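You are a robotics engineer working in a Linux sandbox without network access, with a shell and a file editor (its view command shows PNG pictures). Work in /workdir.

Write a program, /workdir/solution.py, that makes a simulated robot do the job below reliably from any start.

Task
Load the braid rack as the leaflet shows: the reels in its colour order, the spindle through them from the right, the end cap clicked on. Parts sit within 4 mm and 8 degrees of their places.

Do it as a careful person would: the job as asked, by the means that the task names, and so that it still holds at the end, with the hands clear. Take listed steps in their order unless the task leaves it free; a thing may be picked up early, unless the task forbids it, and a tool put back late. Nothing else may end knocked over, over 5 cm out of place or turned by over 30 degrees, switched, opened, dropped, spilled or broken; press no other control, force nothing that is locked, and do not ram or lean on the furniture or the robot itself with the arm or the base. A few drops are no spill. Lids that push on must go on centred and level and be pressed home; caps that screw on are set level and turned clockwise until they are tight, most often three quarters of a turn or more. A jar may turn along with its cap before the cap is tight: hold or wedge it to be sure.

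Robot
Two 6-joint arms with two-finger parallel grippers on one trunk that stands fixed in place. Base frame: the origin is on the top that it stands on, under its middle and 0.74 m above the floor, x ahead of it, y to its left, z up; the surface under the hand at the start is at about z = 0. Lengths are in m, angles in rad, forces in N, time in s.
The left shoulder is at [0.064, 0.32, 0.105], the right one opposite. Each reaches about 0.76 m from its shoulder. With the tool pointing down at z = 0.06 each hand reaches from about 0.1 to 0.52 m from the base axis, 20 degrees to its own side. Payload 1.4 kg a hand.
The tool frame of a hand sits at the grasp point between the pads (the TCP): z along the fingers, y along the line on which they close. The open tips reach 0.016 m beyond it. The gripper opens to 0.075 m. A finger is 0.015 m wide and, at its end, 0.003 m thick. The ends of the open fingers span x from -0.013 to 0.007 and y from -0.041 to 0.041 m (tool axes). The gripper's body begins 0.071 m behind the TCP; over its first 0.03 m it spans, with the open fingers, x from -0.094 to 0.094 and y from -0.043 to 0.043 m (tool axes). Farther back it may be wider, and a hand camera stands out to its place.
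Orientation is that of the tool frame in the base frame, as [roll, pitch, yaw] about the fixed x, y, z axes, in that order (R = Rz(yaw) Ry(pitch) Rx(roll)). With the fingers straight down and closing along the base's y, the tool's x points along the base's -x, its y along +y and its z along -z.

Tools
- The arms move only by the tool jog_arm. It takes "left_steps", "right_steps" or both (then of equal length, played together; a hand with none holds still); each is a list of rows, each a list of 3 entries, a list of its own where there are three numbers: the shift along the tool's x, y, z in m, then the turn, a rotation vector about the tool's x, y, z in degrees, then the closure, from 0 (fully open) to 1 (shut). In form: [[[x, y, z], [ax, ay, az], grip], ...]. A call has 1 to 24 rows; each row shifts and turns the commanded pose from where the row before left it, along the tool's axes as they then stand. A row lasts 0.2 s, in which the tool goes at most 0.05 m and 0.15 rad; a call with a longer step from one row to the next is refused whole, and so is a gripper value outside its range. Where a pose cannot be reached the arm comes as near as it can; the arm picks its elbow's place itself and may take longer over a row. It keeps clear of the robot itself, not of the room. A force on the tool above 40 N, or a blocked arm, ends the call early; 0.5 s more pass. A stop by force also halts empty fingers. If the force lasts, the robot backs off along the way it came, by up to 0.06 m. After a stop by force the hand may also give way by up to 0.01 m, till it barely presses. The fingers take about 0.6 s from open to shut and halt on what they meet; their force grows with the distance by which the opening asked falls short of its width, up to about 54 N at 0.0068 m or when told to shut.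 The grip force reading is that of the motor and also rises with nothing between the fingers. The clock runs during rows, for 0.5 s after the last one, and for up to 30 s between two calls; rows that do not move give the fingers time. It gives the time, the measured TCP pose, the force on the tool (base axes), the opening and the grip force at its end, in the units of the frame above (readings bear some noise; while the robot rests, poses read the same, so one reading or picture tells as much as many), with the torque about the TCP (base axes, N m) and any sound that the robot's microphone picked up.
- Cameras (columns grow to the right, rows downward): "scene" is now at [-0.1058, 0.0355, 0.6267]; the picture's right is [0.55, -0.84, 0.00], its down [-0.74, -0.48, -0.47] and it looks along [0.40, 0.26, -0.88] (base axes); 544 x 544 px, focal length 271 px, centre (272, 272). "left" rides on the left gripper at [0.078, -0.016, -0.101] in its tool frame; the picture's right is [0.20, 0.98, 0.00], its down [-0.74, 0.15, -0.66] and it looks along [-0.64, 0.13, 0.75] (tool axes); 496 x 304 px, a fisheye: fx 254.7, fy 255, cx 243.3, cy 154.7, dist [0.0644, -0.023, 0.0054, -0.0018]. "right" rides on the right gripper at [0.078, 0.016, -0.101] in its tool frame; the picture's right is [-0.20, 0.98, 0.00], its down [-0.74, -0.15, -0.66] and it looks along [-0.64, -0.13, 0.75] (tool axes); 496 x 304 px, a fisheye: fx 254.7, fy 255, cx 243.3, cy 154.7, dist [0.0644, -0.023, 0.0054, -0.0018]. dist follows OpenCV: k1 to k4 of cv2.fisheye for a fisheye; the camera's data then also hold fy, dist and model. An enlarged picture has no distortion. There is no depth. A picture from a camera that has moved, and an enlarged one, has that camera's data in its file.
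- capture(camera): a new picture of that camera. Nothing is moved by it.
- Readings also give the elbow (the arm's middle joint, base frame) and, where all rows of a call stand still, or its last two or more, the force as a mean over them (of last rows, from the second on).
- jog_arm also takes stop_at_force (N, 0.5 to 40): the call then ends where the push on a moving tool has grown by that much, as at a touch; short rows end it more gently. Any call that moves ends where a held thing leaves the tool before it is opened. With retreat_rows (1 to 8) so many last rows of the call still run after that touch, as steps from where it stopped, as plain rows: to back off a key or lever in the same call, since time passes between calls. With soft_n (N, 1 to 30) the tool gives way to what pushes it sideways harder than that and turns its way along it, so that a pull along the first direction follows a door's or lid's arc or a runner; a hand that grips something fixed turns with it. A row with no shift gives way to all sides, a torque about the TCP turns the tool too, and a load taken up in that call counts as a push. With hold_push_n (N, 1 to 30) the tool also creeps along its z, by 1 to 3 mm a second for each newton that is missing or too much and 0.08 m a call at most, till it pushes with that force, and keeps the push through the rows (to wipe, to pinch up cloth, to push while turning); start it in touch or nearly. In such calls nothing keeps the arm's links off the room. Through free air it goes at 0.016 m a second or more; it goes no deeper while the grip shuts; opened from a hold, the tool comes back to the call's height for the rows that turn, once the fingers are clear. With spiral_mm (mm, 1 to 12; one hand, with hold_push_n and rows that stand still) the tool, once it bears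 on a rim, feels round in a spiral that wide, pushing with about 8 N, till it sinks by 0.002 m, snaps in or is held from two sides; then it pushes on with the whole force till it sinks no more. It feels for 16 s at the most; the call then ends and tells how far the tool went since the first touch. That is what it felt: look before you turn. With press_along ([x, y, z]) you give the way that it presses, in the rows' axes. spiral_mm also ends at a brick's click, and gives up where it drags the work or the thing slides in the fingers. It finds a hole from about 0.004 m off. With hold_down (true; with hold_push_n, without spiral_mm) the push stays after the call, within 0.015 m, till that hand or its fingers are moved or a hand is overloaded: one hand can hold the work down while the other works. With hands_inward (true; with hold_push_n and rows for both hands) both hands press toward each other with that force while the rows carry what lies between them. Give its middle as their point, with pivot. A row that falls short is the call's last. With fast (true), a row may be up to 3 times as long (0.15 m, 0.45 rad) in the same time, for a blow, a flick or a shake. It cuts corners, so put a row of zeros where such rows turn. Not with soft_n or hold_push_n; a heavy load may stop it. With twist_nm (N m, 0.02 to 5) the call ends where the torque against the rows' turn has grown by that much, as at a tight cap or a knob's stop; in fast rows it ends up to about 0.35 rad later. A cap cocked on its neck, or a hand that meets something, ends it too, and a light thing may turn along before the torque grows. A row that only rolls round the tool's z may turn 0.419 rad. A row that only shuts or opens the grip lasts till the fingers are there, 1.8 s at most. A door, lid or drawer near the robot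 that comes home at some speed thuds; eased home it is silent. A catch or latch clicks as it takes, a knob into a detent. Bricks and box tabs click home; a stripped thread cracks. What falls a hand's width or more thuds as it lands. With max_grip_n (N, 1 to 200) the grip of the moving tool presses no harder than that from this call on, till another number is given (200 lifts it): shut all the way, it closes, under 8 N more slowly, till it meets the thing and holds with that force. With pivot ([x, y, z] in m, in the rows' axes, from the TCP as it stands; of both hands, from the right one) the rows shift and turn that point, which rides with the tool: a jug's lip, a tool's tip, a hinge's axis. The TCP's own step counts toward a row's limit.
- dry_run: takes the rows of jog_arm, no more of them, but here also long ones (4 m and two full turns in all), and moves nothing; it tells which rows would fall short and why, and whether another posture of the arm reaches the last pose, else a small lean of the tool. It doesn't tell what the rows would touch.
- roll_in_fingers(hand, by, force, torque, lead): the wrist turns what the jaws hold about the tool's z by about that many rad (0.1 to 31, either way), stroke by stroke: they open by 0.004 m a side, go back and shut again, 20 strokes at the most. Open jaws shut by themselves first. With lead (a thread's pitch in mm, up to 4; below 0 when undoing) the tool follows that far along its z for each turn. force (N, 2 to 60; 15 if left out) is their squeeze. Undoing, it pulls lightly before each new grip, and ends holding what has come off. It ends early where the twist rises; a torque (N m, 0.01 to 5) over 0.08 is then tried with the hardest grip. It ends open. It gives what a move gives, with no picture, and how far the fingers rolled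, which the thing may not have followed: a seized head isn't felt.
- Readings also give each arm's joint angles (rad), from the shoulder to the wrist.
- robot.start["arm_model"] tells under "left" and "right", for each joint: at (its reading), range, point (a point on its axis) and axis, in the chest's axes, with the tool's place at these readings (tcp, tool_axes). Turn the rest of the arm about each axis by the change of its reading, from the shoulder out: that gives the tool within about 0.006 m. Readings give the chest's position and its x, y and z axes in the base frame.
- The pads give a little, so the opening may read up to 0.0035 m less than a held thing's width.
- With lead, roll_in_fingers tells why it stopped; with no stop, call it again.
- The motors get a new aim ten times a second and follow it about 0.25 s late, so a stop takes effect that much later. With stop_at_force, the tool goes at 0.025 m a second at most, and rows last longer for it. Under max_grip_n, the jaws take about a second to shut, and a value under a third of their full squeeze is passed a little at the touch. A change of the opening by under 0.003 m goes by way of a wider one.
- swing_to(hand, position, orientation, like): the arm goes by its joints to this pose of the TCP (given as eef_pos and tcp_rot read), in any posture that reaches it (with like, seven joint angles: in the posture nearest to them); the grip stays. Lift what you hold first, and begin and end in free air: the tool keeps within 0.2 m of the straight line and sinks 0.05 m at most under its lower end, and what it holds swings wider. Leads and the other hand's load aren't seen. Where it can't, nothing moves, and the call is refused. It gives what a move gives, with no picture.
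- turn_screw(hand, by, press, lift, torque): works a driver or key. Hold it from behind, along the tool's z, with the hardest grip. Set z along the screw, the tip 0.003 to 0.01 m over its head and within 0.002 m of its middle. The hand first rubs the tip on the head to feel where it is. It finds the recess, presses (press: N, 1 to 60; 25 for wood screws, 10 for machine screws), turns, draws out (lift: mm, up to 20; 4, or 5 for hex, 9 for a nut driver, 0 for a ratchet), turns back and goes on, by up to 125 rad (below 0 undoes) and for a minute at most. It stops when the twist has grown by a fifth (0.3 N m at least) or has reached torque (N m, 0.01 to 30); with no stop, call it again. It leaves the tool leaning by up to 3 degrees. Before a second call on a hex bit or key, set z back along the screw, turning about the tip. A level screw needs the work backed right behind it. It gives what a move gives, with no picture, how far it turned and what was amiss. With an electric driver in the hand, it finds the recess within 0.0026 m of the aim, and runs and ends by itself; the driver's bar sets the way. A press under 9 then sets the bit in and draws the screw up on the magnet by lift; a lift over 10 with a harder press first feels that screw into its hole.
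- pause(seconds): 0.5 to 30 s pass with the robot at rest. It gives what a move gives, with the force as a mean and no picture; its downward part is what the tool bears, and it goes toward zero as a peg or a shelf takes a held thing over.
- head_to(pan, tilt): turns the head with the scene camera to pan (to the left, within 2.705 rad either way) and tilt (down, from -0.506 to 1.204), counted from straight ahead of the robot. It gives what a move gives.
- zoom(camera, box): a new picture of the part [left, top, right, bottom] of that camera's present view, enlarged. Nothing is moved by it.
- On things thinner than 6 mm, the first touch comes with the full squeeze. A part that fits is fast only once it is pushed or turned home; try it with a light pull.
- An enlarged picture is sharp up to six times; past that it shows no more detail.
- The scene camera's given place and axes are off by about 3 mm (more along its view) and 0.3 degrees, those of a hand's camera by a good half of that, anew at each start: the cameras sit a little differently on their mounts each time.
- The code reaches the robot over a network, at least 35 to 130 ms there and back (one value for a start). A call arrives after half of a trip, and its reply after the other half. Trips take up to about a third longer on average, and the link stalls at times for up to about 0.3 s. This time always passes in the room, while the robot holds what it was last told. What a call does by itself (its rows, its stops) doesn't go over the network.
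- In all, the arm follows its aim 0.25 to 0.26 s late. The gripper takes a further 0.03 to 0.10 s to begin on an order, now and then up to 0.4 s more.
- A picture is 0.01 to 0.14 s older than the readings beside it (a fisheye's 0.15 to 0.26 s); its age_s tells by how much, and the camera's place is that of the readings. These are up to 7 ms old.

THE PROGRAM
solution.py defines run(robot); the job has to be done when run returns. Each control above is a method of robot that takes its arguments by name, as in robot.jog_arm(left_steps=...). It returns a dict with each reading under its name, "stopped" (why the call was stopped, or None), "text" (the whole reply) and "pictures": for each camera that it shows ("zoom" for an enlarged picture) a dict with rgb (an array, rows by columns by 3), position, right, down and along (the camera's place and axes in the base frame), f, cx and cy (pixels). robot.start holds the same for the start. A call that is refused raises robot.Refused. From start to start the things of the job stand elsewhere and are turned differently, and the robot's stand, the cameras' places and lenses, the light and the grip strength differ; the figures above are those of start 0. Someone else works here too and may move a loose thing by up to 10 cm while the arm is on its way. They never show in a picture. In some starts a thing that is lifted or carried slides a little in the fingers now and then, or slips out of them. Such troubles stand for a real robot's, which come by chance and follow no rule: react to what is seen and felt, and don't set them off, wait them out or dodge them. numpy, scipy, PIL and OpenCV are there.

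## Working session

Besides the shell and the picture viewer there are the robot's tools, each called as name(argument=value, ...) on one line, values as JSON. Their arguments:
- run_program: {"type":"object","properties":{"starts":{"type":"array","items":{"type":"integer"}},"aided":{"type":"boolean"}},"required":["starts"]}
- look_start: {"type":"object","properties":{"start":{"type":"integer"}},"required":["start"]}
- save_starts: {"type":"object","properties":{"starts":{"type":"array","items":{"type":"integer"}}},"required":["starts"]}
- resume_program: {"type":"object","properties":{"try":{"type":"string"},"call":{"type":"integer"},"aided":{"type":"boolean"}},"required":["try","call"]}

Start 0 reads:
time_s: 0.0
left_eef_pos: [0.087, 0.6419, 0.1305]
left_tcp_rot: [3.134, 0.0, -3.131]
left_wrist_force: [-0.5, -0.9, -0.4]
left_ft_torque: [-0.01, 0.03, 0.0]
left_finger_gap: 0.0751
left_gripper_force: 0.0
left_joint angles: [-1.367, 0.291, 0.0, 1.468, 1.375, 1.573, -1.356]
left_elbow: [0.0777, 0.3905, 0.3569]
right_eef_pos: [0.3992, -0.2967, 0.1308]
right_tcp_rot: [3.133, 0.007, 3.135]
right_wrist_force: [-0.6, -0.9, -0.7]
right_ft_torque: [-0.01, -0.02, 0.03]
right_finger_gap: 0.0749
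right_gripper_force: 0.1
right_joint angles: [0.005, 0.433, 0.0, 1.272, 1.431, 1.562, 0.012]
right_elbow: [0.1905, -0.2998, 0.3458]
chest position: [-0.0001, -0.0, 0.105]
chest axes: [[1.0, 0.0, 0.0], [0.0, 1.0, 0.0], [0.0, 0.0, 1.0]]
head pan, tilt: [0.579, 1.077]
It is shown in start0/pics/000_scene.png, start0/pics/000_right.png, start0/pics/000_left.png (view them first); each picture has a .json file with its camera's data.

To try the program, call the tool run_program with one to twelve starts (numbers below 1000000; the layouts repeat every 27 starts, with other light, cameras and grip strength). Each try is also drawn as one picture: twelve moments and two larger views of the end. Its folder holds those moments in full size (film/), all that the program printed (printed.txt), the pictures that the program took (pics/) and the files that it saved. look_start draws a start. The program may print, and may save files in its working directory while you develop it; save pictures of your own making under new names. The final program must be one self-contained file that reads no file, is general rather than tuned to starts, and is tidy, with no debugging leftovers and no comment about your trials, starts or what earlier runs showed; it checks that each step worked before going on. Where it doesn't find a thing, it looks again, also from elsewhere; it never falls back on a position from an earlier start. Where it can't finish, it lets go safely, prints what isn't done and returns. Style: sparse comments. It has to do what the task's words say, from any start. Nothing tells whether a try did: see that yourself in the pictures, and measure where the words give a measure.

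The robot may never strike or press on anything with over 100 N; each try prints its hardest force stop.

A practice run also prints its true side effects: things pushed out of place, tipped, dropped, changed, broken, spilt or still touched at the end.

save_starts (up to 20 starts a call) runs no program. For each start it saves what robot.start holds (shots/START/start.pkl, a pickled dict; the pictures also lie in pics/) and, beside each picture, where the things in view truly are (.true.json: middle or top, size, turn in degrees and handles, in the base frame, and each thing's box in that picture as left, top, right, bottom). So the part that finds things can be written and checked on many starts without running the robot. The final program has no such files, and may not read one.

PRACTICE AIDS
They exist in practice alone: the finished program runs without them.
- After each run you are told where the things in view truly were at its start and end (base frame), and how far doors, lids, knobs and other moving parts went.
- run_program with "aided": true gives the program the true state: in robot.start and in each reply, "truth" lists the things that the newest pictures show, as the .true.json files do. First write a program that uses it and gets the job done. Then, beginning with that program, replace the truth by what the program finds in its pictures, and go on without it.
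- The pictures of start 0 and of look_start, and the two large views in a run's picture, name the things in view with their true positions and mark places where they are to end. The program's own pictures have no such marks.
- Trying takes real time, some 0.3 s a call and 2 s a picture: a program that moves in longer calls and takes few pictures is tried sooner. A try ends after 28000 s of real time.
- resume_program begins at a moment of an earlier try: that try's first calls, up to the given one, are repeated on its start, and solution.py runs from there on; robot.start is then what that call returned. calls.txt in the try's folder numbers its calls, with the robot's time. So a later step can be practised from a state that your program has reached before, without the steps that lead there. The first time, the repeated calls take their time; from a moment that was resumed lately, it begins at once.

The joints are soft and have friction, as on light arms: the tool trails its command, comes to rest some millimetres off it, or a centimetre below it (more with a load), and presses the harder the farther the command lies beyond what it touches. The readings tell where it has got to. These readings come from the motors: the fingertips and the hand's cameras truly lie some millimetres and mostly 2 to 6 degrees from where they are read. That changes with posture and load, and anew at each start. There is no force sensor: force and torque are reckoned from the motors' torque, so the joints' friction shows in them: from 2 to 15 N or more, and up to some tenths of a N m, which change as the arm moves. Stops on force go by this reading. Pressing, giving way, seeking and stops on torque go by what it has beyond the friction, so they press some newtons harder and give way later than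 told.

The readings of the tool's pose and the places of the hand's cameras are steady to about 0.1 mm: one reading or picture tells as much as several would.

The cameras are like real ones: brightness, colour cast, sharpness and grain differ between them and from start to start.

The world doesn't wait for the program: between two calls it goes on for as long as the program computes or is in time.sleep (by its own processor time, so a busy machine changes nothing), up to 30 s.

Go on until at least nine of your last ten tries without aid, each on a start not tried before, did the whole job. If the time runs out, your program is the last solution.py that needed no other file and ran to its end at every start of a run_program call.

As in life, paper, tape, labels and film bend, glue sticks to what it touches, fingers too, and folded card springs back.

```bash
cd /workdir; ls -laR . | head -50; cat start0/pics/*.json; nproc; free -g; python3 -c "import cv2, scipy, numpy; print(cv2.__version__, scipy.__version__, numpy.__version__)"
```

```text
.:
total 16
drwxr-xr-x  4 agent agent 4096 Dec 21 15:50 .
drwxr-xr-x 22 root  root  4096 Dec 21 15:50 ..
drwxr-xr-x  2 agent agent 4096 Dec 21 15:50 pics
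drwxr-xr-x  3 agent agent 4096 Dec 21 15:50 start0

./pics:
total 8
drwxr-xr-x 2 agent agent 4096 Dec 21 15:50 .
drwxr-xr-x 4 agent agent 4096 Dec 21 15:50 ..

./start0:
total 12
drwxr-xr-x 3 agent agent 4096 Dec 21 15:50 .
drwxr-xr-x 4 agent agent 4096 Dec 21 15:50 ..
drwxr-xr-x 2 agent agent 4096 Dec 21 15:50 pics

./start0/pics:
total 788
drwxr-xr-x 2 agent agent   4096 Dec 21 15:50 .
drwxr-xr-x 3 agent agent   4096 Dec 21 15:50 ..
-rw-r--r-- 1 agent agent    272 Jan  1  1970 000_left.json
-rw-r--r-- 1 agent agent 205710 Jan  1  1970 000_left.png
-rw-r--r-- 1 agent agent    276 Jan  1  1970 000_right.json
-rw-r--r-- 1 agent agent 171346 Jan  1  1970 000_right.png
-rw-r--r-- 1 agent agent    197 Jan  1  1970 000_scene.json
-rw-r--r-- 1 agent agent 403115 Jan  1  1970 000_scene.png
{"position": [0.0086, 0.6235, 0.232], "right": [-0.2124, 0.9772, 0.0077], "down": [0.7378, 0.1553, 0.6569], "along": [0.6407, 0.1451, -0.754], "f": 254.7, "cx": 243.3, "cy": 154.7, "fy": 255.0, "dist": [0.0644, -0.023, 0.0054, -0.0018], "model": "fisheye", "age_s": 0.244}{"position": [0.3204, -0.2813, 0.2295], "right": [0.2105, 0.9775, 0.0095], "down": [0.7342, -0.1645, 0.6588], "along": [0.6455, -0.1317, -0.7523], "f": 254.7, "cx": 243.3, "cy": 154.7, "fy": 255.0, "dist": [0.0644, -0.023, 0.0054, -0.0018], "model": "fisheye", "age_s": 0.173}{"position": [-0.1058, 0.0355, 0.6267], "right": [0.5475, -0.8368, 0.0], "down": [-0.7365, -0.4819, -0.4748], "along": [0.3973, 0.26, -0.8801], "f": 270.7, "cx": 272.0, "cy": 272.0, "age_s": 0.023}2
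               total        used        free      shared  buff/cache   available
Mem:               3           0           3           0           0           3
Swap:              0           0           0
4.12.0 1.16.1 2.3.5
```

View /workdir/start0/pics/000_scene.png

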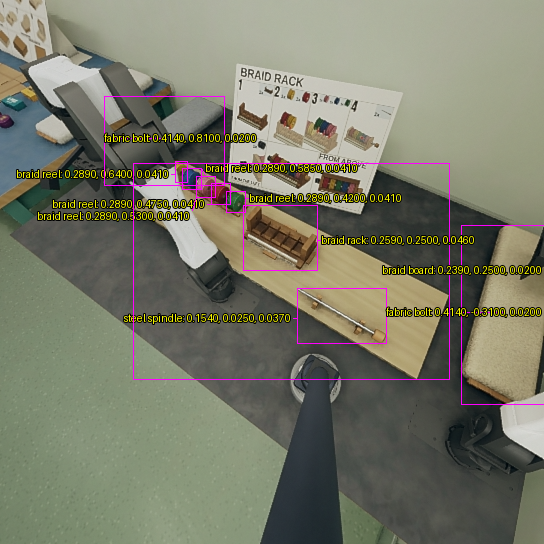

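View /workdir/start0/pics/000_right.png

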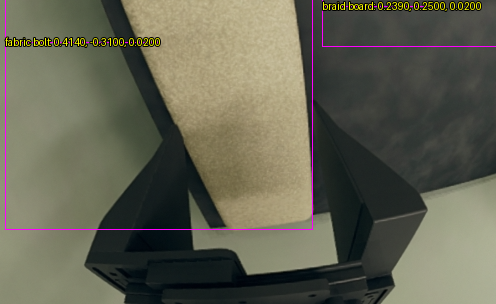

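View /workdir/start0/pics/000_left.png

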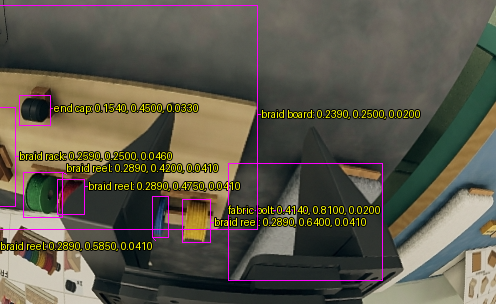

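save_starts(starts=[0,1,2,3,4,5,6,7,8,9,10,11,12,13,14,15,16,17,18,19])

```text
shots/0: start.pkl, pics/000_scene.true.json, pics/000_right.true.json, pics/000_left.true.json
shots/1: start.pkl, pics/000_scene.true.json, pics/000_right.true.json, pics/000_left.true.json
shots/2: start.pkl, pics/000_scene.true.json, pics/000_right.true.json, pics/000_left.true.json
shots/3: start.pkl, pics/000_scene.true.json, pics/000_right.true.json, pics/000_left.true.json
shots/4: start.pkl, pics/000_scene.true.json, pics/000_right.true.json, pics/000_left.true.json
shots/5: start.pkl, pics/000_scene.true.json, pics/000_right.true.json, pics/000_left.true.json
shots/6: start.pkl, pics/000_scene.true.json, pics/000_right.true.json, pics/000_left.true.json
shots/7: start.pkl, pics/000_scene.true.json, pics/000_right.true.json, pics/000_left.true.json
shots/8: start.pkl, pics/000_scene.true.json, pics/000_right.true.json, pics/000_left.true.json
shots/9: start.pkl, pics/000_scene.true.json, pics/000_right.true.json, pics/000_left.true.json
shots/10: start.pkl, pics/000_scene.true.json, pics/000_right.true.json, pics/000_left.true.json
shots/11: start.pkl, pics/000_scene.true.json, pics/000_right.true.json, pics/000_left.true.json
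shots/12: start.pkl, pics/000_scene.true.json, pics/000_right.true.json, pics/000_left.true.json
shots/13: start.pkl, pics/000_scene.true.json, pics/000_right.true.json, pics/000_left.true.json
shots/14: start.pkl, pics/000_scene.true.json, pics/000_right.true.json, pics/000_left.true.json
shots/15: start.pkl, pics/000_scene.true.json, pics/000_right.true.json, pics/000_left.true.json
shots/16: start.pkl, pics/000_scene.true.json, pics/000_right.true.json, pics/000_left.true.json
shots/17: start.pkl, pics/000_scene.true.json, pics/000_right.true.json, pics/000_left.true.json
shots/18: start.pkl, pics/000_scene.true.json, pics/000_right.true.json, pics/000_left.true.json
shots/19: start.pkl, pics/000_scene.true.json, pics/000_right.true.json, pics/000_left.true.json
```

save_starts(starts=[20,21,22,23,24,25,26,27,28])

```text
shots/20: start.pkl, pics/000_scene.true.json, pics/000_right.true.json, pics/000_left.true.json
shots/21: start.pkl, pics/000_scene.true.json, pics/000_right.true.json, pics/000_left.true.json
shots/22: start.pkl, pics/000_scene.true.json, pics/000_right.true.json, pics/000_left.true.json
shots/23: start.pkl, pics/000_scene.true.json, pics/000_right.true.json, pics/000_left.true.json
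shots/24: start.pkl, pics/000_scene.true.json, pics/000_right.true.json, pics/000_left.true.json
shots/25: start.pkl, pics/000_scene.true.json, pics/000_right.true.json, pics/000_left.true.json
shots/26: start.pkl, pics/000_scene.true.json, pics/000_right.true.json, pics/000_left.true.json
shots/27: start.pkl, pics/000_scene.true.json, pics/000_right.true.json, pics/000_left.true.json
shots/28: start.pkl, pics/000_scene.true.json, pics/000_right.true.json, pics/000_left.true.json
```

```bash
cd /workdir; ls -R shots/0; cat shots/0/pics/*.true.json; python3 -c "
import pickle
s=pickle.load(open('shots/0/start.pkl','rb'))
for k,v in s.items():
    if k=='pictures':
        for c,p in v.items(): print(c,{a:(b if a!='rgb' else b.shape) for a,b in p.items()})
    else: print(k,repr(v))
"
```

```text
shots/0:
pics
start.pkl

shots/0/pics:
000_left.json
000_left.png
000_left.true.json
000_right.json
000_right.png
000_right.true.json
000_scene.json
000_scene.png
000_scene.true.json
{"time_s": 0.0, "things": [{"name": "braid reel", "centre": [0.289, 0.475, 0.041], "size": [0.053, 0.053, 0.026], "yaw": 145.0, "tilt": 90, "foot_top_z": [0.015, 0.068], "box": [57, 179, 84, 214]}, {"name": "braid reel", "centre": [0.289, 0.64, 0.041], "size": [0.053, 0.053, 0.026], "yaw": 145.0, "tilt": 90, "foot_top_z": [0.015, 0.068], "box": [182, 199, 210, 242]}, {"name": "braid reel", "centre": [0.289, 0.42, 0.041], "size": [0.053, 0.053, 0.026], "yaw": 145.0, "tilt": 90, "foot_top_z": [0.015, 0.068], "box": [23, 172, 62, 217]}, {"name": "braid reel", "centre": [0.289, 0.585, 0.041], "size": [0.053, 0.053, 0.026], "yaw": 145.0, "tilt": 90, "foot_top_z": [0.015, 0.068], "box": [152, 196, 168, 237]}, {"name": "braid reel", "centre": [0.289, 0.53, 0.041], "size": [0.053, 0.053, 0.026], "yaw": 145.0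, "tilt": 90, "foot_top_z": [0.015, 0.068]}, {"name": "steel spindle", "centre": [0.154, 0.025, 0.037], "size": [0.024, 0.024, 0.218], "yaw": -83.0, "tilt": 90, "foot_top_z": [0.025, 0.049]}, {"name": "end cap", "centre": [0.154, 0.45, 0.033], "size": [0.024, 0.024, 0.024], "yaw": 90.0, "tilt": 90, "foot_top_z": [0.021, 0.045], "box": [19, 95, 50, 125]}, {"name": "fabric bolt", "centre": [0.414, -0.31, 0.02], "size": [0.13, 0.48, 0.04], "yaw": -89.0, "tilt": 0, "foot_top_z": [0.0, 0.04]}, {"name": "fabric bolt", "centre": [0.414, 0.81, 0.02], "size": [0.13, 0.48, 0.04], "yaw": -91.0, "tilt": 0, "foot_top_z": [0.0, 0.04], "box": [228, 163, 382, 280]}, {"name": "braid board", "centre": [0.239, 0.25, 0.02], "size": [0.86, 0.23, 0.04], "yaw": -90.0, "tilt": 0, "foot_top_z": [0.0, 0.04], "box": [-59, 5, 257, 229]}, {"name": "braid rack", "centre": [0.259, 0.25, 0.046], "size": [0.18, 0.09, 0.068], "yaw": -90.0, "tilt": 0, "foot_top_z": [0.012, 0.08], "box": [-59, 107, 15, 206]}]}{"time_s": 0.0, "things": [{"name": "braid reel", "centre": [0.289, 0.475, 0.041], "size": [0.053, 0.053, 0.026], "yaw": 145.0, "tilt": 90, "foot_top_z": [0.015, 0.068]}, {"name": "braid reel", "centre": [0.289, 0.64, 0.041], "size": [0.053, 0.053, 0.026], "yaw": 145.0, "tilt": 90, "foot_top_z": [0.015, 0.068]}, {"name": "braid reel", "centre": [0.289, 0.42, 0.041], "size": [0.053, 0.053, 0.026], "yaw": 145.0, "tilt": 90, "foot_top_z": [0.015, 0.068]}, {"name": "braid reel", "centre": [0.289, 0.585, 0.041], "size": [0.053, 0.053, 0.026], "yaw": 145.0, "tilt": 90, "foot_top_z": [0.015, 0.068]}, {"name": "braid reel", "centre": [0.289, 0.53, 0.041], "size": [0.053, 0.053, 0.026], "yaw": 145.0, "tilt": 90, "foot_top_z": [0.015, 0.068]}, {"name": "steel spindle", "centre": [0.154, 0.025, 0.037], "size": [0.024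, 0.024, 0.218], "yaw": -83.0, "tilt": 90, "foot_top_z": [0.025, 0.049]}, {"name": "end cap", "centre": [0.154, 0.45, 0.033], "size": [0.024, 0.024, 0.024], "yaw": 90.0, "tilt": 90, "foot_top_z": [0.021, 0.045]}, {"name": "fabric bolt", "centre": [0.414, -0.31, 0.02], "size": [0.13, 0.48, 0.04], "yaw": -89.0, "tilt": 0, "foot_top_z": [0.0, 0.04], "box": [5, -148, 312, 229]}, {"name": "fabric bolt", "centre": [0.414, 0.81, 0.02], "size": [0.13, 0.48, 0.04], "yaw": -91.0, "tilt": 0, "foot_top_z": [0.0, 0.04]}, {"name": "braid board", "centre": [0.239, 0.25, 0.02], "size": [0.86, 0.23, 0.04], "yaw": -90.0, "tilt": 0, "foot_top_z": [0.0, 0.04], "box": [322, -143, 534, 46]}, {"name": "braid rack", "centre": [0.259, 0.25, 0.046], "size": [0.18, 0.09, 0.068], "yaw": -90.0, "tilt": 0, "foot_top_z": [0.012, 0.08]}]}{"time_s": 0.0, "things": [{"name": "braid reel", "centre": [0.289, 0.475, 0.041], "size": [0.053, 0.053, 0.026], "yaw": 145.0, "tilt": 90, "foot_top_z": [0.015, 0.068], "box": [211, 183, 230, 204]}, {"name": "braid reel", "centre": [0.289, 0.64, 0.041], "size": [0.053, 0.053, 0.026], "yaw": 145.0, "tilt": 90, "foot_top_z": [0.015, 0.068], "box": [175, 161, 187, 182]}, {"name": "braid reel", "centre": [0.289, 0.42, 0.041], "size": [0.053, 0.053, 0.026], "yaw": 145.0, "tilt": 90, "foot_top_z": [0.015, 0.068], "box": [226, 191, 245, 212]}, {"name": "braid reel", "centre": [0.289, 0.585, 0.041], "size": [0.053, 0.053, 0.026], "yaw": 145.0, "tilt": 90, "foot_top_z": [0.015, 0.068], "box": [182, 168, 201, 189]}, {"name": "braid reel", "centre": [0.289, 0.53, 0.041], "size": [0.053, 0.053, 0.026], "yaw": 145.0, "tilt": 90, "foot_top_z": [0.015, 0.068], "box": [196, 176, 215, 197]}, {"name": "steel spindle", "centre": [0.154, 0.025, 0.037], "size": [0.024, 0.024, 0.218], "yaw":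 -83.0, "tilt": 90, "foot_top_z": [0.025, 0.049], "box": [297, 288, 386, 343]}, {"name": "end cap", "centre": [0.154, 0.45, 0.033], "size": [0.024, 0.024, 0.024], "yaw": 90.0, "tilt": 90, "foot_top_z": [0.021, 0.045]}, {"name": "fabric bolt", "centre": [0.414, -0.31, 0.02], "size": [0.13, 0.48, 0.04], "yaw": -89.0, "tilt": 0, "foot_top_z": [0.0, 0.04], "box": [461, 225, 544, 404]}, {"name": "fabric bolt", "centre": [0.414, 0.81, 0.02], "size": [0.13, 0.48, 0.04], "yaw": -91.0, "tilt": 0, "foot_top_z": [0.0, 0.04], "box": [104, 96, 224, 185]}, {"name": "braid board", "centre": [0.239, 0.25, 0.02], "size": [0.86, 0.23, 0.04], "yaw": -90.0, "tilt": 0, "foot_top_z": [0.0, 0.04], "box": [133, 163, 449, 379]}, {"name": "braid rack", "centre": [0.259, 0.25, 0.046], "size": [0.18, 0.09, 0.068], "yaw": -90.0, "tilt": 0, "foot_top_z": [0.012, 0.08], "box": [243, 205, 317, 270]}]}stopped None
text 'time_s: 0.0\nleft_eef_pos: [0.087, 0.6419, 0.1305]\nleft_tcp_rot: [3.134, 0.0, -3.131]\nleft_wrist_force: [-0.5, -0.9, -0.4]\nleft_ft_torque: [-0.01, 0.03, 0.0]\nleft_finger_gap: 0.0751\nleft_gripper_force: 0.0\nleft_joint angles: [-1.367, 0.291, 0.0, 1.468, 1.375, 1.573, -1.356]\nleft_elbow: [0.0777, 0.3905, 0.3569]\nright_eef_pos: [0.3992, -0.2967, 0.1308]\nright_tcp_rot: [3.133, 0.007, 3.135]\nright_wrist_force: [-0.6, -0.9, -0.7]\nright_ft_torque: [-0.01, -0.02, 0.03]\nright_finger_gap: 0.0749\nright_gripper_force: 0.1\nright_joint angles: [0.005, 0.433, 0.0, 1.272, 1.431, 1.562, 0.012]\nright_elbow: [0.1905, -0.2998, 0.3458]\nchest position: [-0.0001, -0.0, 0.105]\nchest axes: [[1.0, 0.0, 0.0], [0.0, 1.0, 0.0], [0.0, 0.0, 1.0]]\nhead pan, tilt: [0.579, 1.077]'
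time_s 0.0
left_eef_pos [0.087, 0.6419, 0.1305]
left_tcp_rot [3.134, 0.0, -3.131]
left_wrist_force [-0.5, -0.9, -0.4]
left_ft_torque [-0.01, 0.03, 0.0]
left_finger_gap 0.0751
left_gripper_force 0.0
left_joint angles [-1.367, 0.291, 0.0, 1.468, 1.375, 1.573, -1.356]
left_elbow [0.0777, 0.3905, 0.3569]
right_eef_pos [0.3992, -0.2967, 0.1308]
right_tcp_rot [3.133, 0.007, 3.135]
right_wrist_force [-0.6, -0.9, -0.7]
right_ft_torque [-0.01, -0.02, 0.03]
right_finger_gap 0.0749
right_gripper_force 0.1
right_joint angles [0.005, 0.433, 0.0, 1.272, 1.431, 1.562, 0.012]
right_elbow [0.1905, -0.2998, 0.3458]
chest position [-0.0001, -0.0, 0.105]
chest axes [[1.0, 0.0, 0.0], [0.0, 1.0, 0.0], [0.0, 0.0, 1.0]]
head pan, tilt [0.579, 1.077]
scene {'position': array([-0.1058,  0.0355,  0.6267]), 'right': array([ 0.5475, -0.8368,  0.    ]), 'down': array([-0.7365, -0.4819, -0.4748]), 'along': array([ 0.3973,  0.26  , -0.8801]), 'f': 270.7, 'cx': 272.0, 'cy': 272.0, 'age_s': 0.023, 'rgb': (544, 544, 3)}
right {'position': array([ 0.3204, -0.2813,  0.2295]), 'right': array([0.2105, 0.9775, 0.0095]), 'down': array([ 0.7342, -0.1645,  0.6588]), 'along': array([ 0.6455, -0.1317, -0.7523]), 'f': 254.7, 'cx': 243.3, 'cy': 154.7, 'fy': 255.0, 'dist': array([ 0.0644, -0.023 ,  0.0054, -0.0018]), 'model': 'fisheye', 'age_s': 0.173, 'rgb': (304, 496, 3)}
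left {'position': array([0.0086, 0.6235, 0.232 ]), 'right': array([-0.2124,  0.9772,  0.0077]), 'down': array([0.7378, 0.1553, 0.6569]), 'along': array([ 0.6407,  0.1451, -0.754 ]), 'f': 254.7, 'cx': 243.3, 'cy': 154.7, 'fy': 255.0, 'dist': array([ 0.0644, -0.023 ,  0.0054, -0.0018]), 'model': 'fisheye', 'age_s': 0.244, 'rgb': (304, 496, 3)}
arm_model {'left': {'at': [-1.36607, 0.29182, 0.0, 1.468, 1.37514, 1.57184, -1.35595], 'range': [[-2.58309, 3.01942], [-1.53589, 2.05949], [0.0, 0.0], [0.03491, 3.05433], [-1.53589, 1.53589], [0.03491, 3.10669], [-2.05949, 2.05949]], 'point': [[0.06, 0.3, -0.0409], [0.0641, 0.3196, 0.0], [0.0641, 0.3196, 0.0], [0.0795, 0.3939, 0.2529], [0.1307, 0.6406, 0.2658], [0.1388, 0.6798, 0.192], [0.1308, 0.6413, 0.1565]], 'axis': [[0.0, 0.0, -1.0], [-0.9791, 0.2033, 0.0], [0.0, 0.0, 0.0], [-0.9791, 0.2033, 0.0], [-0.9791, 0.2033, 0.0], [0.2033, 0.9791, 0.0066], [-0.0003, -0.0067, 1.0]], 'slides': [False, False, False, False, False, False, False], 'tcp': [0.0869, 0.6417, 0.0254], 'tool_axes': [[-0.9999, -0.0102, -0.0004], [-0.0102, 0.9999, 0.0067], [0.0003, 0.0067, -1.0]]}, 'right': {'at': [0.00454, 0.43249, 0.0, 1.27252, 1.43047, 1.56277, 0.01152], 'range': [[-2.58309, 3.01942], [-1.53589, 2.05949], [0.0, 0.0], [0.03491, 3.05433], [-1.53589, 1.53589], [0.03491, 3.10669], [-2.05949, 2.05949]], 'point': [[0.06, -0.3, -0.0409], [0.08, -0.2999, 0.0], [0.08, -0.2999, 0.0], [0.1906, -0.2994, 0.2397], [0.4415, -0.2983, 0.2664], [0.4814, -0.2981, 0.1927], [0.4421, -0.298, 0.1571]], 'axis': [[0.0, 0.0, 1.0], [-0.0045, 1.0, 0.0], [0.0, 0.0, 0.0], [-0.0045, 1.0, 0.0], [-0.0045, 1.0, 0.0], [-1.0, -0.0045, -0.0062], [0.0062, 0.0081, -0.9999]], 'slides': [False, False, False, False, False, False, False], 'tcp': [0.399, -0.2966, 0.0259], 'tool_axes': [[-1.0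, 0.007, -0.0061], [0.007, 0.9999, 0.0081], [0.0062, 0.0081, -0.9999]]}}
```

```bash
cd /workdir; cat > tab.py <<'E'
import json,pickle
for s in range(29):
    t=json.load(open(f'shots/{s}/pics/000_scene.true.json'))['things']
    st=pickle.load(open(f'shots/{s}/start.pkl','rb'))
    print('---',s,st['left_eef_pos'],st['right_eef_pos'],st['head pan, tilt'],st['pictures']['scene']['position'],st['pictures']['scene']['f'], st['chest position'])
    o=''
    for x in t:
        if x['name'] in('fabric bolt',):continue
        o+=f" {x['name'].split()[-1]}{x['centre']}y{x['yaw']:.0f}"
        if x['name']!='braid reel' and s<4: o+=str(x['size'])
    print(o.replace(', ',','))
E
python3 tab.py
```

```text
--- 0 [0.087, 0.6419, 0.1305] [0.3992, -0.2967, 0.1308] [0.579, 1.077] [-0.1058  0.0355  0.6267] 270.7 [-0.0001, -0.0, 0.105]
 reel[0.289,0.475,0.041]y145 reel[0.289,0.64,0.041]y145 reel[0.289,0.42,0.041]y145 reel[0.289,0.585,0.041]y145 reel[0.289,0.53,0.041]y145 spindle[0.154,0.025,0.037]y-83[0.024,0.024,0.218] cap[0.154,0.45,0.033]y90[0.024,0.024,0.024] board[0.239,0.25,0.02]y-90[0.86,0.23,0.04] rack[0.259,0.25,0.046]y-90[0.18,0.09,0.068]
--- 1 [0.0858, 0.6399, 0.1185] [0.3988, -0.2968, 0.1309] [0.569, 1.124] [-0.1082  0.0331  0.6237] 235.2 [0.0001, -0.0001, 0.1051]
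 reel[0.289,0.475,0.041]y145 reel[0.289,0.64,0.041]y145 reel[0.289,0.42,0.041]y145 reel[0.289,0.585,0.041]y145 reel[0.289,0.53,0.041]y145 spindle[0.154,0.025,0.037]y-83[0.024,0.024,0.218] cap[0.154,0.45,0.033]y90[0.024,0.024,0.024] board[0.239,0.25,0.02]y-90[0.86,0.23,0.04] rack[0.259,0.25,0.046]y-90[0.18,0.09,0.068]
--- 2 [0.0858, 0.6395, 0.1163] [0.3987, -0.297, 0.1307] [0.602, 0.97] [-0.1011  0.0405  0.6339] 254.4 [-0.0002, -0.0, 0.1052]
 reel[0.289,0.475,0.041]y145 reel[0.289,0.64,0.041]y145 reel[0.289,0.42,0.041]y145 reel[0.289,0.585,0.041]y145 reel[0.289,0.53,0.041]y145 spindle[0.154,0.025,0.037]y-83[0.024,0.024,0.218] cap[0.154,0.45,0.033]y90[0.024,0.024,0.024] board[0.239,0.25,0.02]y-90[0.86,0.23,0.04] rack[0.259,0.25,0.046]y-90[0.18,0.09,0.068]
--- 3 [0.0868, 0.6414, 0.1304] [0.399, -0.2971, 0.1307] [0.646, 1.136] [-0.1116  0.0365  0.6229] 231.3 [0.0, -0.0001, 0.1051]
 reel[0.289,0.475,0.041]y145 reel[0.289,0.64,0.041]y145 reel[0.289,0.42,0.041]y145 reel[0.289,0.585,0.041]y145 reel[0.289,0.53,0.041]y145 spindle[0.154,0.025,0.037]y-83[0.024,0.024,0.218] cap[0.154,0.45,0.033]y90[0.024,0.024,0.024] board[0.239,0.25,0.02]y-90[0.86,0.23,0.04] rack[0.259,0.25,0.046]y-90[0.18,0.09,0.068]
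--- 4 [0.0702, 0.5708, 0.1428] [0.399, -0.2973, 0.131] [0.365, 0.874] [-0.0881  0.0274  0.641 ] 211.3 [-0.0, -0.0001, 0.105]
 reel[0.289,0.475,0.041]y145 reel[0.289,0.64,0.041]y145 reel[0.289,0.42,0.041]y145 reel[0.289,0.585,0.041]y145 reel[0.289,0.53,0.041]y145 spindle[0.154,0.025,0.037]y-83 cap[0.154,0.45,0.033]y90 board[0.239,0.25,0.02]y-90 rack[0.259,0.25,0.046]y-90 leaflet[0.529,0.125,0.133]y-85
--- 5 [0.0706, 0.5695, 0.1288] [0.3986, -0.2967, 0.1309] [0.627, 0.942] [-0.1007  0.0429  0.636 ] 235.3 [0.0001, -0.0, 0.1049]
 reel[0.289,0.475,0.041]y145 reel[0.289,0.64,0.041]y145 reel[0.289,0.42,0.041]y145 reel[0.289,0.585,0.041]y145 reel[0.289,0.53,0.041]y145 spindle[0.154,0.025,0.037]y-83 cap[0.154,0.45,0.033]y90 board[0.239,0.25,0.02]y-90 rack[0.259,0.25,0.046]y-90
--- 6 [0.0867, 0.6419, 0.1303] [0.399, -0.2969, 0.1306] [0.525, 1.101] [-0.1054  0.0316  0.6251] 234.0 [0.0, 0.0, 0.105]
 reel[0.289,0.475,0.041]y145 reel[0.289,0.64,0.041]y145 reel[0.289,0.42,0.041]y145 reel[0.289,0.585,0.041]y145 reel[0.289,0.53,0.041]y145 spindle[0.154,0.025,0.037]y-83 cap[0.154,0.45,0.033]y90 board[0.239,0.25,0.02]y-90 rack[0.259,0.25,0.046]y-90
--- 7 [0.0867, 0.642, 0.1252] [0.3992, -0.2969, 0.1307] [0.548, 1.138] [-0.1084  0.0315  0.6228] 235.6 [0.0002, -0.0, 0.105]
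 reel[0.289,0.475,0.041]y145 reel[0.289,0.64,0.041]y145 reel[0.289,0.42,0.041]y145 reel[0.289,0.585,0.041]y145 reel[0.289,0.53,0.041]y145 spindle[0.154,0.025,0.037]y-83 cap[0.154,0.45,0.033]y90 board[0.239,0.25,0.02]y-90 rack[0.259,0.25,0.046]y-90
--- 8 [0.0868, 0.6419, 0.1307] [0.3993, -0.297, 0.1307] [0.494, 1.115] [-0.1055  0.0294  0.6241] 267.1 [0.0001, -0.0, 0.1048]
 reel[0.289,0.475,0.041]y145 reel[0.289,0.64,0.041]y145 reel[0.289,0.42,0.041]y145 reel[0.289,0.585,0.041]y145 reel[0.289,0.53,0.041]y145 spindle[0.154,0.025,0.037]y-83 cap[0.154,0.45,0.033]y90 board[0.239,0.25,0.02]y-90 rack[0.259,0.25,0.046]y-90
--- 9 [0.0706, 0.5704, 0.1302] [0.3989, -0.2973, 0.1309] [0.515, 0.887] [-0.0937  0.0375  0.64  ] 218.2 [0.0001, -0.0, 0.1051]
 reel[0.289,0.475,0.041]y145 reel[0.289,0.64,0.041]y145 reel[0.289,0.42,0.041]y145 reel[0.289,0.585,0.041]y145 reel[0.289,0.53,0.041]y145 spindle[0.154,0.025,0.037]y-83 cap[0.154,0.45,0.033]y90 board[0.239,0.25,0.02]y-90 rack[0.259,0.25,0.046]y-90
--- 10 [0.0866, 0.642, 0.131] [0.3991, -0.2969, 0.1309] [0.599, 0.927] [-0.0988  0.0418  0.6371] 257.5 [0.0, 0.0, 0.105]
 reel[0.289,0.475,0.041]y145 reel[0.289,0.64,0.041]y145 reel[0.289,0.42,0.041]y145 reel[0.289,0.585,0.041]y145 reel[0.289,0.53,0.041]y145 spindle[0.154,0.025,0.037]y-83 cap[0.154,0.45,0.033]y90 board[0.239,0.25,0.02]y-90 rack[0.259,0.25,0.046]y-90
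--- 11 [0.0866, 0.6379, 0.1322] [0.3993, -0.2968, 0.1314] [0.463, 1.066] [-0.1015  0.0291  0.6273] 260.0 [-0.0001, -0.0, 0.105]
 reel[0.289,0.475,0.041]y145 reel[0.289,0.64,0.041]y145 reel[0.289,0.42,0.041]y145 reel[0.289,0.585,0.041]y145 reel[0.289,0.53,0.041]y145 spindle[0.154,0.025,0.037]y-83 cap[0.154,0.45,0.033]y90 board[0.239,0.25,0.02]y-90 rack[0.259,0.25,0.046]y-90
--- 12 [0.0868, 0.6419, 0.1308] [0.3991, -0.2972, 0.1309] [0.415, 0.944] [-0.0931  0.0295  0.6358] 230.3 [-0.0, -0.0001, 0.105]
 reel[0.289,0.475,0.041]y145 reel[0.289,0.64,0.041]y145 reel[0.289,0.42,0.041]y145 reel[0.289,0.585,0.041]y145 reel[0.289,0.53,0.041]y145 spindle[0.154,0.025,0.037]y-83 cap[0.154,0.45,0.033]y90 board[0.239,0.25,0.02]y-90 rack[0.259,0.25,0.046]y-90
--- 13 [0.0868, 0.642, 0.1299] [0.3987, -0.2971, 0.1308] [0.532, 0.942] [-0.097   0.0371  0.6359] 259.0 [0.0001, -0.0, 0.1049]
 reel[0.289,0.475,0.041]y145 reel[0.289,0.64,0.041]y145 reel[0.289,0.42,0.041]y145 reel[0.289,0.585,0.041]y145 reel[0.289,0.53,0.041]y145 spindle[0.154,0.025,0.037]y-83 cap[0.154,0.45,0.033]y90 board[0.239,0.25,0.02]y-90 rack[0.259,0.25,0.046]y-90
--- 14 [0.0871, 0.6416, 0.1303] [0.3991, -0.2969, 0.1307] [0.496, 1.047] [-0.1014  0.0317  0.6285] 279.4 [-0.0001, -0.0001, 0.105]
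 reel[0.289,0.475,0.041]y145 reel[0.289,0.64,0.041]y145 reel[0.289,0.42,0.041]y145 reel[0.289,0.585,0.041]y145 reel[0.289,0.53,0.041]y145 spindle[0.154,0.025,0.037]y-83 cap[0.154,0.45,0.033]y90 board[0.239,0.25,0.02]y-90 rack[0.259,0.25,0.046]y-90
--- 15 [0.0868, 0.642, 0.1304] [0.3989, -0.2968, 0.1309] [0.436, 1.052] [-0.0998  0.028   0.6283] 222.3 [-0.0, 0.0001, 0.1051]
 reel[0.289,0.475,0.041]y145 reel[0.289,0.64,0.041]y145 reel[0.289,0.42,0.041]y145 reel[0.289,0.585,0.041]y145 reel[0.289,0.53,0.041]y145 spindle[0.154,0.025,0.037]y-83 cap[0.154,0.45,0.033]y90 leaflet[0.523,0.119,0.133]y-92
--- 16 [0.0704, 0.5693, 0.1284] [0.3991, -0.2971, 0.1309] [0.627, 1.117] [-0.1098  0.0363  0.6241] 222.5 [-0.0, -0.0, 0.1049]
 reel[0.289,0.475,0.041]y145 reel[0.289,0.64,0.041]y145 reel[0.289,0.42,0.041]y145 reel[0.289,0.585,0.041]y145 reel[0.289,0.53,0.041]y145 spindle[0.154,0.025,0.037]y-83 cap[0.154,0.45,0.033]y90 board[0.239,0.25,0.02]y-90 rack[0.259,0.25,0.046]y-90
--- 17 [0.0871, 0.6424, 0.131] [0.3993, -0.2972, 0.1309] [0.55, 1.164] [-0.1101  0.0306  0.6212] 206.5 [-0.0002, -0.0002, 0.1051]
 reel[0.289,0.475,0.041]y145 reel[0.289,0.64,0.041]y145 reel[0.289,0.42,0.041]y145 reel[0.289,0.585,0.041]y145 reel[0.289,0.53,0.041]y145 spindle[0.154,0.025,0.037]y-83 cap[0.154,0.45,0.033]y90 board[0.239,0.25,0.02]y-90 rack[0.259,0.25,0.046]y-90
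--- 18 [0.0864, 0.642, 0.1303] [0.3989, -0.2969, 0.1304] [0.579, 1.066] [-0.1053  0.0358  0.6272] 275.9 [-0.0001, -0.0001, 0.1051]
 reel[0.289,0.475,0.041]y145 reel[0.289,0.64,0.041]y145 reel[0.289,0.42,0.041]y145 reel[0.289,0.585,0.041]y145 reel[0.289,0.53,0.041]y145 spindle[0.154,0.025,0.037]y-83 cap[0.154,0.45,0.033]y90 board[0.239,0.25,0.02]y-90 rack[0.259,0.25,0.046]y-90
--- 19 [0.0865, 0.642, 0.1305] [0.399, -0.297, 0.1309] [0.408, 0.883] [-0.0898  0.0304  0.6404] 212.4 [-0.0, -0.0001, 0.1053]
 reel[0.289,0.475,0.041]y145 reel[0.289,0.64,0.041]y145 reel[0.289,0.42,0.041]y145 reel[0.289,0.585,0.041]y145 reel[0.289,0.53,0.041]y145 spindle[0.154,0.025,0.037]y-83 cap[0.154,0.45,0.033]y90 board[0.239,0.25,0.02]y-90 rack[0.259,0.25,0.046]y-90
--- 20 [0.0869, 0.6417, 0.1237] [0.3988, -0.2966, 0.1309] [0.539, 1.115] [-0.1065  0.032   0.6238] 249.3 [0.0, 0.0001, 0.1051]
 reel[0.289,0.475,0.041]y145 reel[0.289,0.64,0.041]y145 reel[0.289,0.42,0.041]y145 reel[0.289,0.585,0.041]y145 reel[0.289,0.53,0.041]y145 spindle[0.154,0.025,0.037]y-83 cap[0.154,0.45,0.033]y90 board[0.239,0.25,0.02]y-90 rack[0.259,0.25,0.046]y-90
--- 21 [0.0859, 0.6398, 0.1188] [0.3991, -0.297, 0.1306] [0.483, 1.077] [-0.1028  0.0301  0.6265] 254.9 [0.0001, 0.0001, 0.105]
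 reel[0.289,0.475,0.041]y145 reel[0.289,0.64,0.041]y145 reel[0.289,0.42,0.041]y145 reel[0.289,0.585,0.041]y145 reel[0.289,0.53,0.041]y145 spindle[0.154,0.025,0.037]y-83 cap[0.154,0.45,0.033]y90 board[0.239,0.25,0.02]y-90 rack[0.259,0.25,0.046]y-90
--- 22 [0.086, 0.6395, 0.1191] [0.3987, -0.2966, 0.1307] [0.593, 1.086] [-0.1069  0.0358  0.6261] 276.4 [0.0001, 0.0001, 0.105]
 reel[0.289,0.475,0.041]y145 reel[0.289,0.64,0.041]y145 reel[0.289,0.42,0.041]y145 reel[0.289,0.585,0.041]y145 reel[0.289,0.53,0.041]y145 spindle[0.154,0.025,0.037]y-83 cap[0.154,0.45,0.033]y90 board[0.239,0.25,0.02]y-90 rack[0.259,0.25,0.046]y-90
--- 23 [0.0871, 0.6419, 0.1319] [0.3988, -0.2969, 0.1309] [0.565, 1.134] [-0.1087  0.0325  0.623 ] 221.1 [0.0001, 0.0001, 0.1051]
 reel[0.289,0.475,0.041]y145 reel[0.289,0.64,0.041]y145 reel[0.289,0.42,0.041]y145 reel[0.289,0.585,0.041]y145 reel[0.289,0.53,0.041]y145 spindle[0.154,0.025,0.037]y-83 cap[0.154,0.45,0.033]y90
--- 24 [0.0868, 0.6423, 0.1303] [0.3989, -0.2966, 0.1309] [0.593, 0.972] [-0.1008  0.0399  0.6337] 256.4 [0.0, 0.0001, 0.1049]
 reel[0.289,0.475,0.041]y145 reel[0.289,0.64,0.041]y145 reel[0.289,0.42,0.041]y145 reel[0.289,0.585,0.041]y145 reel[0.289,0.53,0.041]y145 spindle[0.154,0.025,0.037]y-83 cap[0.154,0.45,0.033]y90 board[0.239,0.25,0.02]y-90 rack[0.259,0.25,0.046]y-90
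--- 25 [0.0866, 0.6417, 0.1306] [0.3993, -0.2972, 0.1307] [0.497, 1.04] [-0.101   0.032   0.6291] 248.8 [0.0001, 0.0001, 0.105]
 reel[0.289,0.475,0.041]y145 reel[0.289,0.64,0.041]y145 reel[0.289,0.42,0.041]y145 reel[0.289,0.585,0.041]y145 reel[0.289,0.53,0.041]y145 spindle[0.154,0.025,0.037]y-83 cap[0.154,0.45,0.033]y90 board[0.239,0.25,0.02]y-90 rack[0.259,0.25,0.046]y-90
--- 26 [0.0862, 0.6392, 0.1214] [0.3991, -0.297, 0.131] [0.48, 0.942] [-0.0952  0.0337  0.6358] 267.3 [-0.0001, -0.0002, 0.105]
 reel[0.289,0.475,0.041]y145 reel[0.289,0.64,0.041]y145 reel[0.289,0.42,0.041]y145 reel[0.289,0.585,0.041]y145 reel[0.289,0.53,0.041]y145 spindle[0.154,0.025,0.037]y-83 cap[0.154,0.45,0.033]y90 board[0.239,0.25,0.02]y-90 rack[0.259,0.25,0.046]y-90 leaflet[0.531,0.133,0.133]y-85
--- 27 [0.0868, 0.6416, 0.1304] [0.3992, -0.2967, 0.1307] [0.581, 1.075] [-0.1058  0.0355  0.6267] 232.2 [-0.0001, 0.0001, 0.105]
 reel[0.289,0.475,0.041]y145 reel[0.289,0.64,0.041]y145 reel[0.289,0.42,0.041]y145 reel[0.289,0.585,0.041]y145 reel[0.289,0.53,0.041]y145 spindle[0.154,0.025,0.037]y-83 cap[0.154,0.45,0.033]y90 board[0.239,0.25,0.02]y-90 rack[0.259,0.25,0.046]y-90
--- 28 [0.0857, 0.6399, 0.1187] [0.3987, -0.2967, 0.1309] [0.466, 1.042] [-0.1001  0.0301  0.629 ] 225.6 [-0.0001, -0.0001, 0.1051]
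 reel[0.289,0.475,0.041]y145 reel[0.289,0.64,0.041]y145 reel[0.289,0.42,0.041]y145 reel[0.289,0.585,0.041]y145 reel[0.289,0.53,0.041]y145 spindle[0.154,0.025,0.037]y-83 cap[0.154,0.45,0.033]y90 board[0.239,0.25,0.02]y-90 rack[0.259,0.25,0.046]y-90
```

```bash
cd /workdir; python3 -c "
from PIL import Image
import numpy as np,pickle
ims=[pickle.load(open(f'shots/{s}/start.pkl','rb'))['pictures']['scene']['rgb'][40:420,60:500] for s in range(12)]
Image.fromarray(np.vstack([np.hstack(ims[i*4:i*4+4]) for i in range(3)])).save('m.png')
"
```

```text
(no output)
```

View /workdir/m.png

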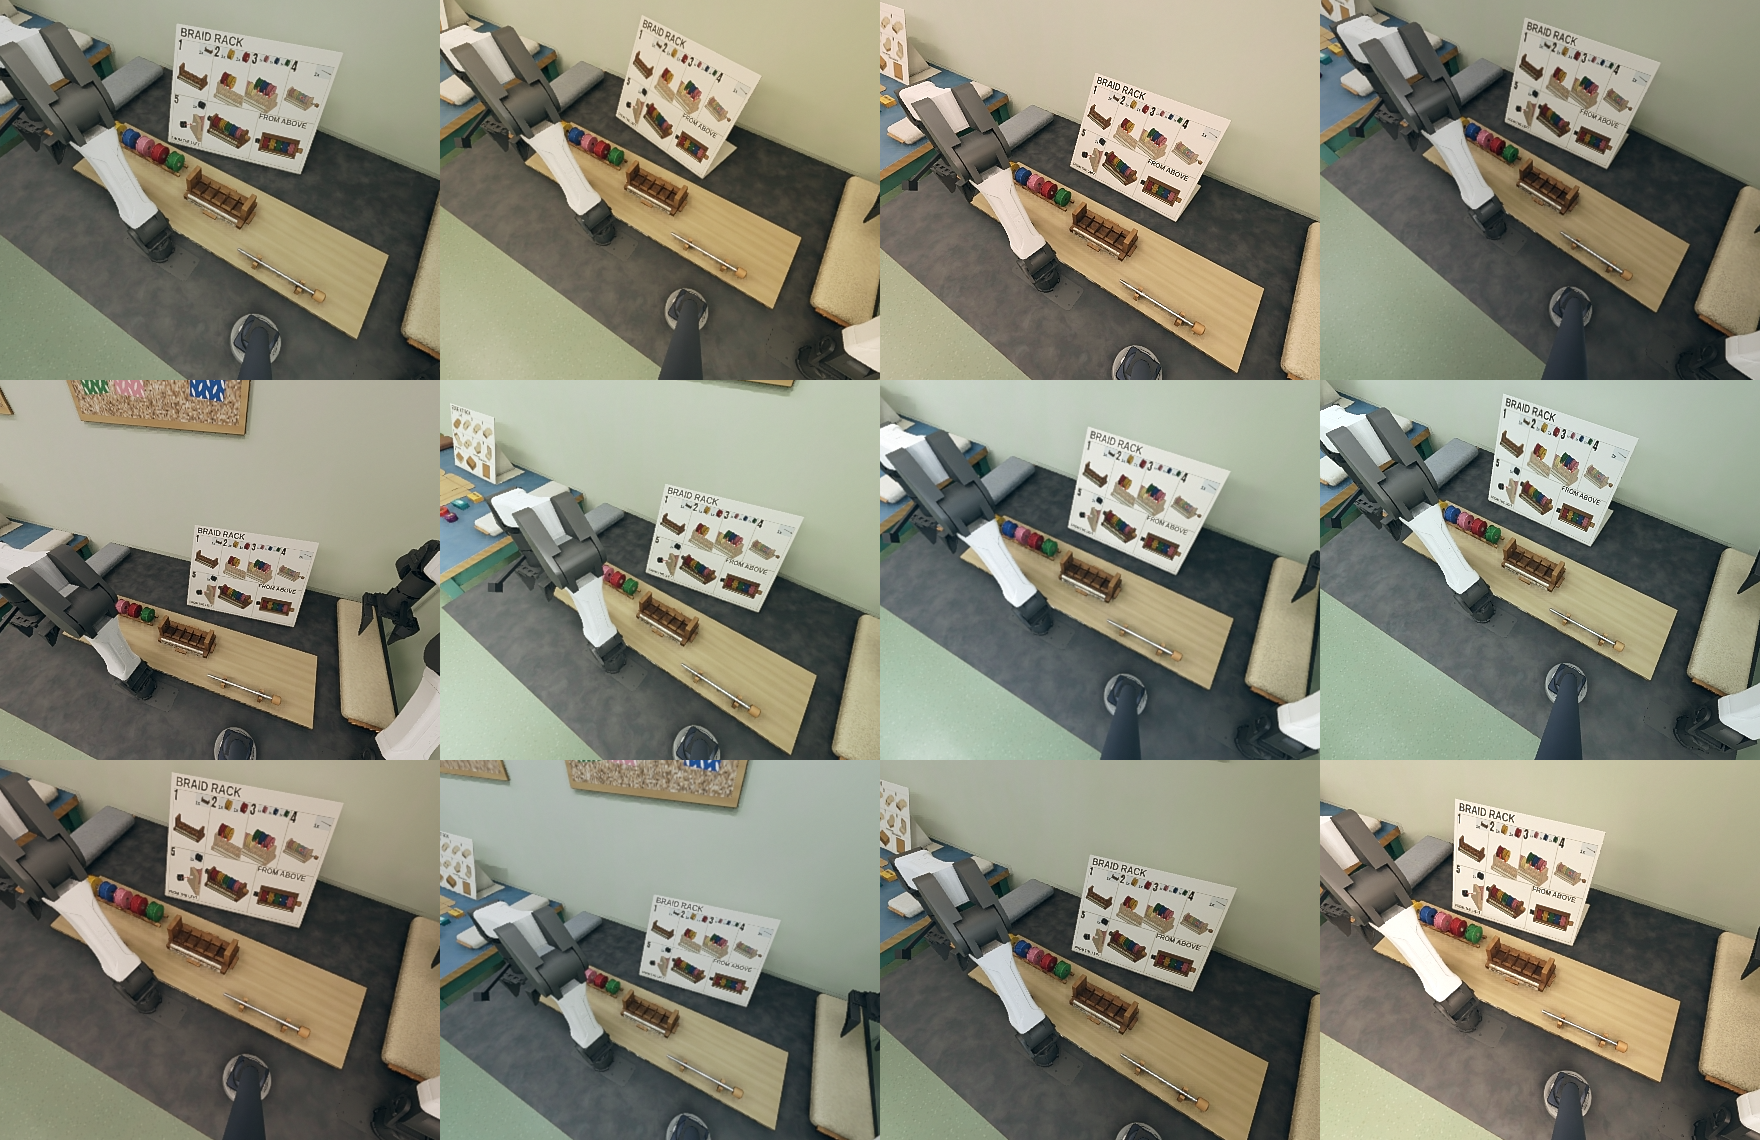

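```bash
cd /workdir; cat > solution.py <<'E'
import numpy as np
def proj(p, X):
    d = np.array(X) - p['position']
    return np.array([p['cx'] + p['f']*d@p['right']/(d@p['along']), p['cy'] + p['f']*d@p['down']/(d@p['along'])])
def run(robot):
    p = robot.start['pictures']['scene']
    def z(X, r):
        u = proj(p, X)
        o = robot.zoom(camera='scene', box=[int(u[0]-r), int(u[1]-r), int(u[0]+r), int(u[1]+r)])
        q = o['pictures']['zoom']
        print({k: (v if k != 'rgb' else v.shape) for k, v in q.items()}, o['text'], list(o.keys()))
    r = robot.head_to(pan=0.3, tilt=0.75)
    print(r['text'], r.keys(), r['pictures'].keys())
    p = robot.capture(camera='scene')['pictures']['scene']
    z([0.45, 0.25, 0.13], 100)
    z([0.45, 0.33, 0.18], 45)
    z([0.45, 0.17, 0.18], 45)
    z([0.42, 0.33, 0.08], 45)
    z([0.42, 0.17, 0.08], 45)
    z([0.259, 0.25, 0.046], 45)
    z([0.289, 0.5, 0.046], 45)
    z([0.154, 0.025, 0.037], 55)
E
```

```text
(no output)
```

run_program(starts=[0])

```text
start 0: the program ran to its end; ended at 2 s after 10 calls; force stops 0; side effects: none; picture: runs/003_start0/film.png
truly, at the start (base frame, m): braid reel middle [0.289, 0.475, 0.041], turned 145.0 degrees; braid reel middle [0.289, 0.64, 0.041], turned 145.0 degrees; braid reel middle [0.289, 0.42, 0.041], turned 145.0 degrees; braid reel middle [0.289, 0.585, 0.041], turned 145.0 degrees; braid reel middle [0.289, 0.53, 0.041], turned 145.0 degrees; steel spindle middle [0.154, 0.025, 0.037], turned -83.0 degrees; end cap middle [0.154, 0.45, 0.033], turned 90.0 degrees; fabric bolt middle [0.414, -0.31, 0.02], turned -89.0 degrees; fabric bolt middle [0.414, 0.81, 0.02], turned -91.0 degrees; braid board middle [0.239, 0.25, 0.02], turned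 -90.0 degrees; braid rack middle [0.259, 0.25, 0.046], turned -90.0 degrees
truly, at the end (base frame, m): braid reel middle [0.289, 0.475, 0.041], turned 145.0 degrees; braid reel middle [0.289, 0.64, 0.041], turned 145.0 degrees; braid reel middle [0.289, 0.42, 0.041], turned 145.0 degrees; braid reel middle [0.289, 0.585, 0.041], turned 145.0 degrees; braid reel middle [0.289, 0.53, 0.041], turned 145.0 degrees; steel spindle middle [0.154, 0.025, 0.037], turned -83.0 degrees; end cap middle [0.154, 0.45, 0.033], turned 90.0 degrees; fabric bolt middle [0.414, -0.31, 0.02], turned -89.0 degrees; fabric bolt middle [0.414, 0.81, 0.02], turned -91.0 degrees; braid board middle [0.239, 0.25, 0.02], turned -90.0 degrees; braid rack middle [0.259, 0.25, 0.046], turned -90.0 degrees
y': 411.0, 'age_s': 0.023, 'rgb': (544, 544, 3)} 6.04 times; it has an f, cx and cy of its own ['stopped', 'text', '6.04 times; it has an f, cx and cy of its own', 'pictures']
{'position': array([-0.0808,  0.0246,  0.651 ]), 'right': array([ 0.2963, -0.9551,  0.    ]), 'down': array([-0.6505, -0.2018, -0.7322]), 'along': array([ 0.6993,  0.217 , -0.6811]), 'f': 1636.2, 'cx': 235.7, 'cy': 344.5, 'age_s': 0.023, 'rgb': (544, 544, 3)} 6.04 times; it has an f, cx and cy of its own ['stopped', 'text', '6.04 times; it has an f, cx and cy of its own', 'pictures']
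{'position': array([-0.0808,  0.0246,  0.651 ]), 'right': array([ 0.2963, -0.9551,  0.    ]), 'down': array([-0.6505, -0.2018, -0.7322]), 'along': array([ 0.6994,  0.217 , -0.6811]), 'f': 1636.2, 'cx': 568.2, 'cy': 211.6, 'age_s': 0.037, 'rgb': (544, 544, 3)} 6.04 times; it has an f, cx and cy of its own ['stopped', 'text', '6.04 times; it has an f, cx and cy of its own', 'pictures']
{'position': array([-0.0808,  0.0246,  0.651 ]), 'right': array([ 0.2963, -0.9551,  0.    ]), 'down': array([-0.6505, -0.2018, -0.7322]), 'along': array([ 0.6994,  0.217 , -0.6811]), 'f': 1636.2, 'cx': 253.9, 'cy': 139.0, 'age_s': 0.017, 'rgb': (544, 544, 3)} 6.04 times; it has an f, cx and cy of its own ['stopped', 'text', '6.04 times; it has an f, cx and cy of its own', 'pictures']
{'position': array([-0.0808,  0.0246,  0.651 ]), 'right': array([ 0.2963, -0.9551,  0.    ]), 'down': array([-0.6505, -0.2018, -0.7322]), 'along': array([ 0.6994,  0.217 , -0.6811]), 'f': 1636.2, 'cx': 544.0, 'cy': -139.0, 'age_s': 0.018, 'rgb': (544, 544, 3)} 6.04 times; it has an f, cx and cy of its own ['stopped', 'text', '6.04 times; it has an f, cx and cy of its own', 'pictures']
{'position': array([-0.0808,  0.0246,  0.651 ]), 'right': array([ 0.2963, -0.9551,  0.    ]), 'down': array([-0.6505, -0.2018, -0.7322]), 'along': array([ 0.6994,  0.217 , -0.6811]), 'f': 1636.2, 'cx': 1003.4, 'cy': 48.4, 'age_s': 0.041, 'rgb': (544, 544, 3)} 6.04 times; it has an f, cx and cy of its own ['stopped', 'text', '6.04 times; it has an f, cx and cy of its own', 'pictures']
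{'position': array([-0.0808,  0.0246,  0.651 ]), 'right': array([ 0.2963, -0.9551,  0.    ]), 'down': array([-0.6505, -0.2018, -0.7322]), 'along': array([ 0.6994,  0.217 , -0.6811]), 'f': 1338.7, 'cx': 113.7, 'cy': -405.5, 'age_s': 0.032, 'rgb': (544, 544, 3)} 4.95 times; it has an f, cx and cy of its own ['stopped', 'text', '4.95 times; it has an f, cx and cy of its own', 'pictures']
```

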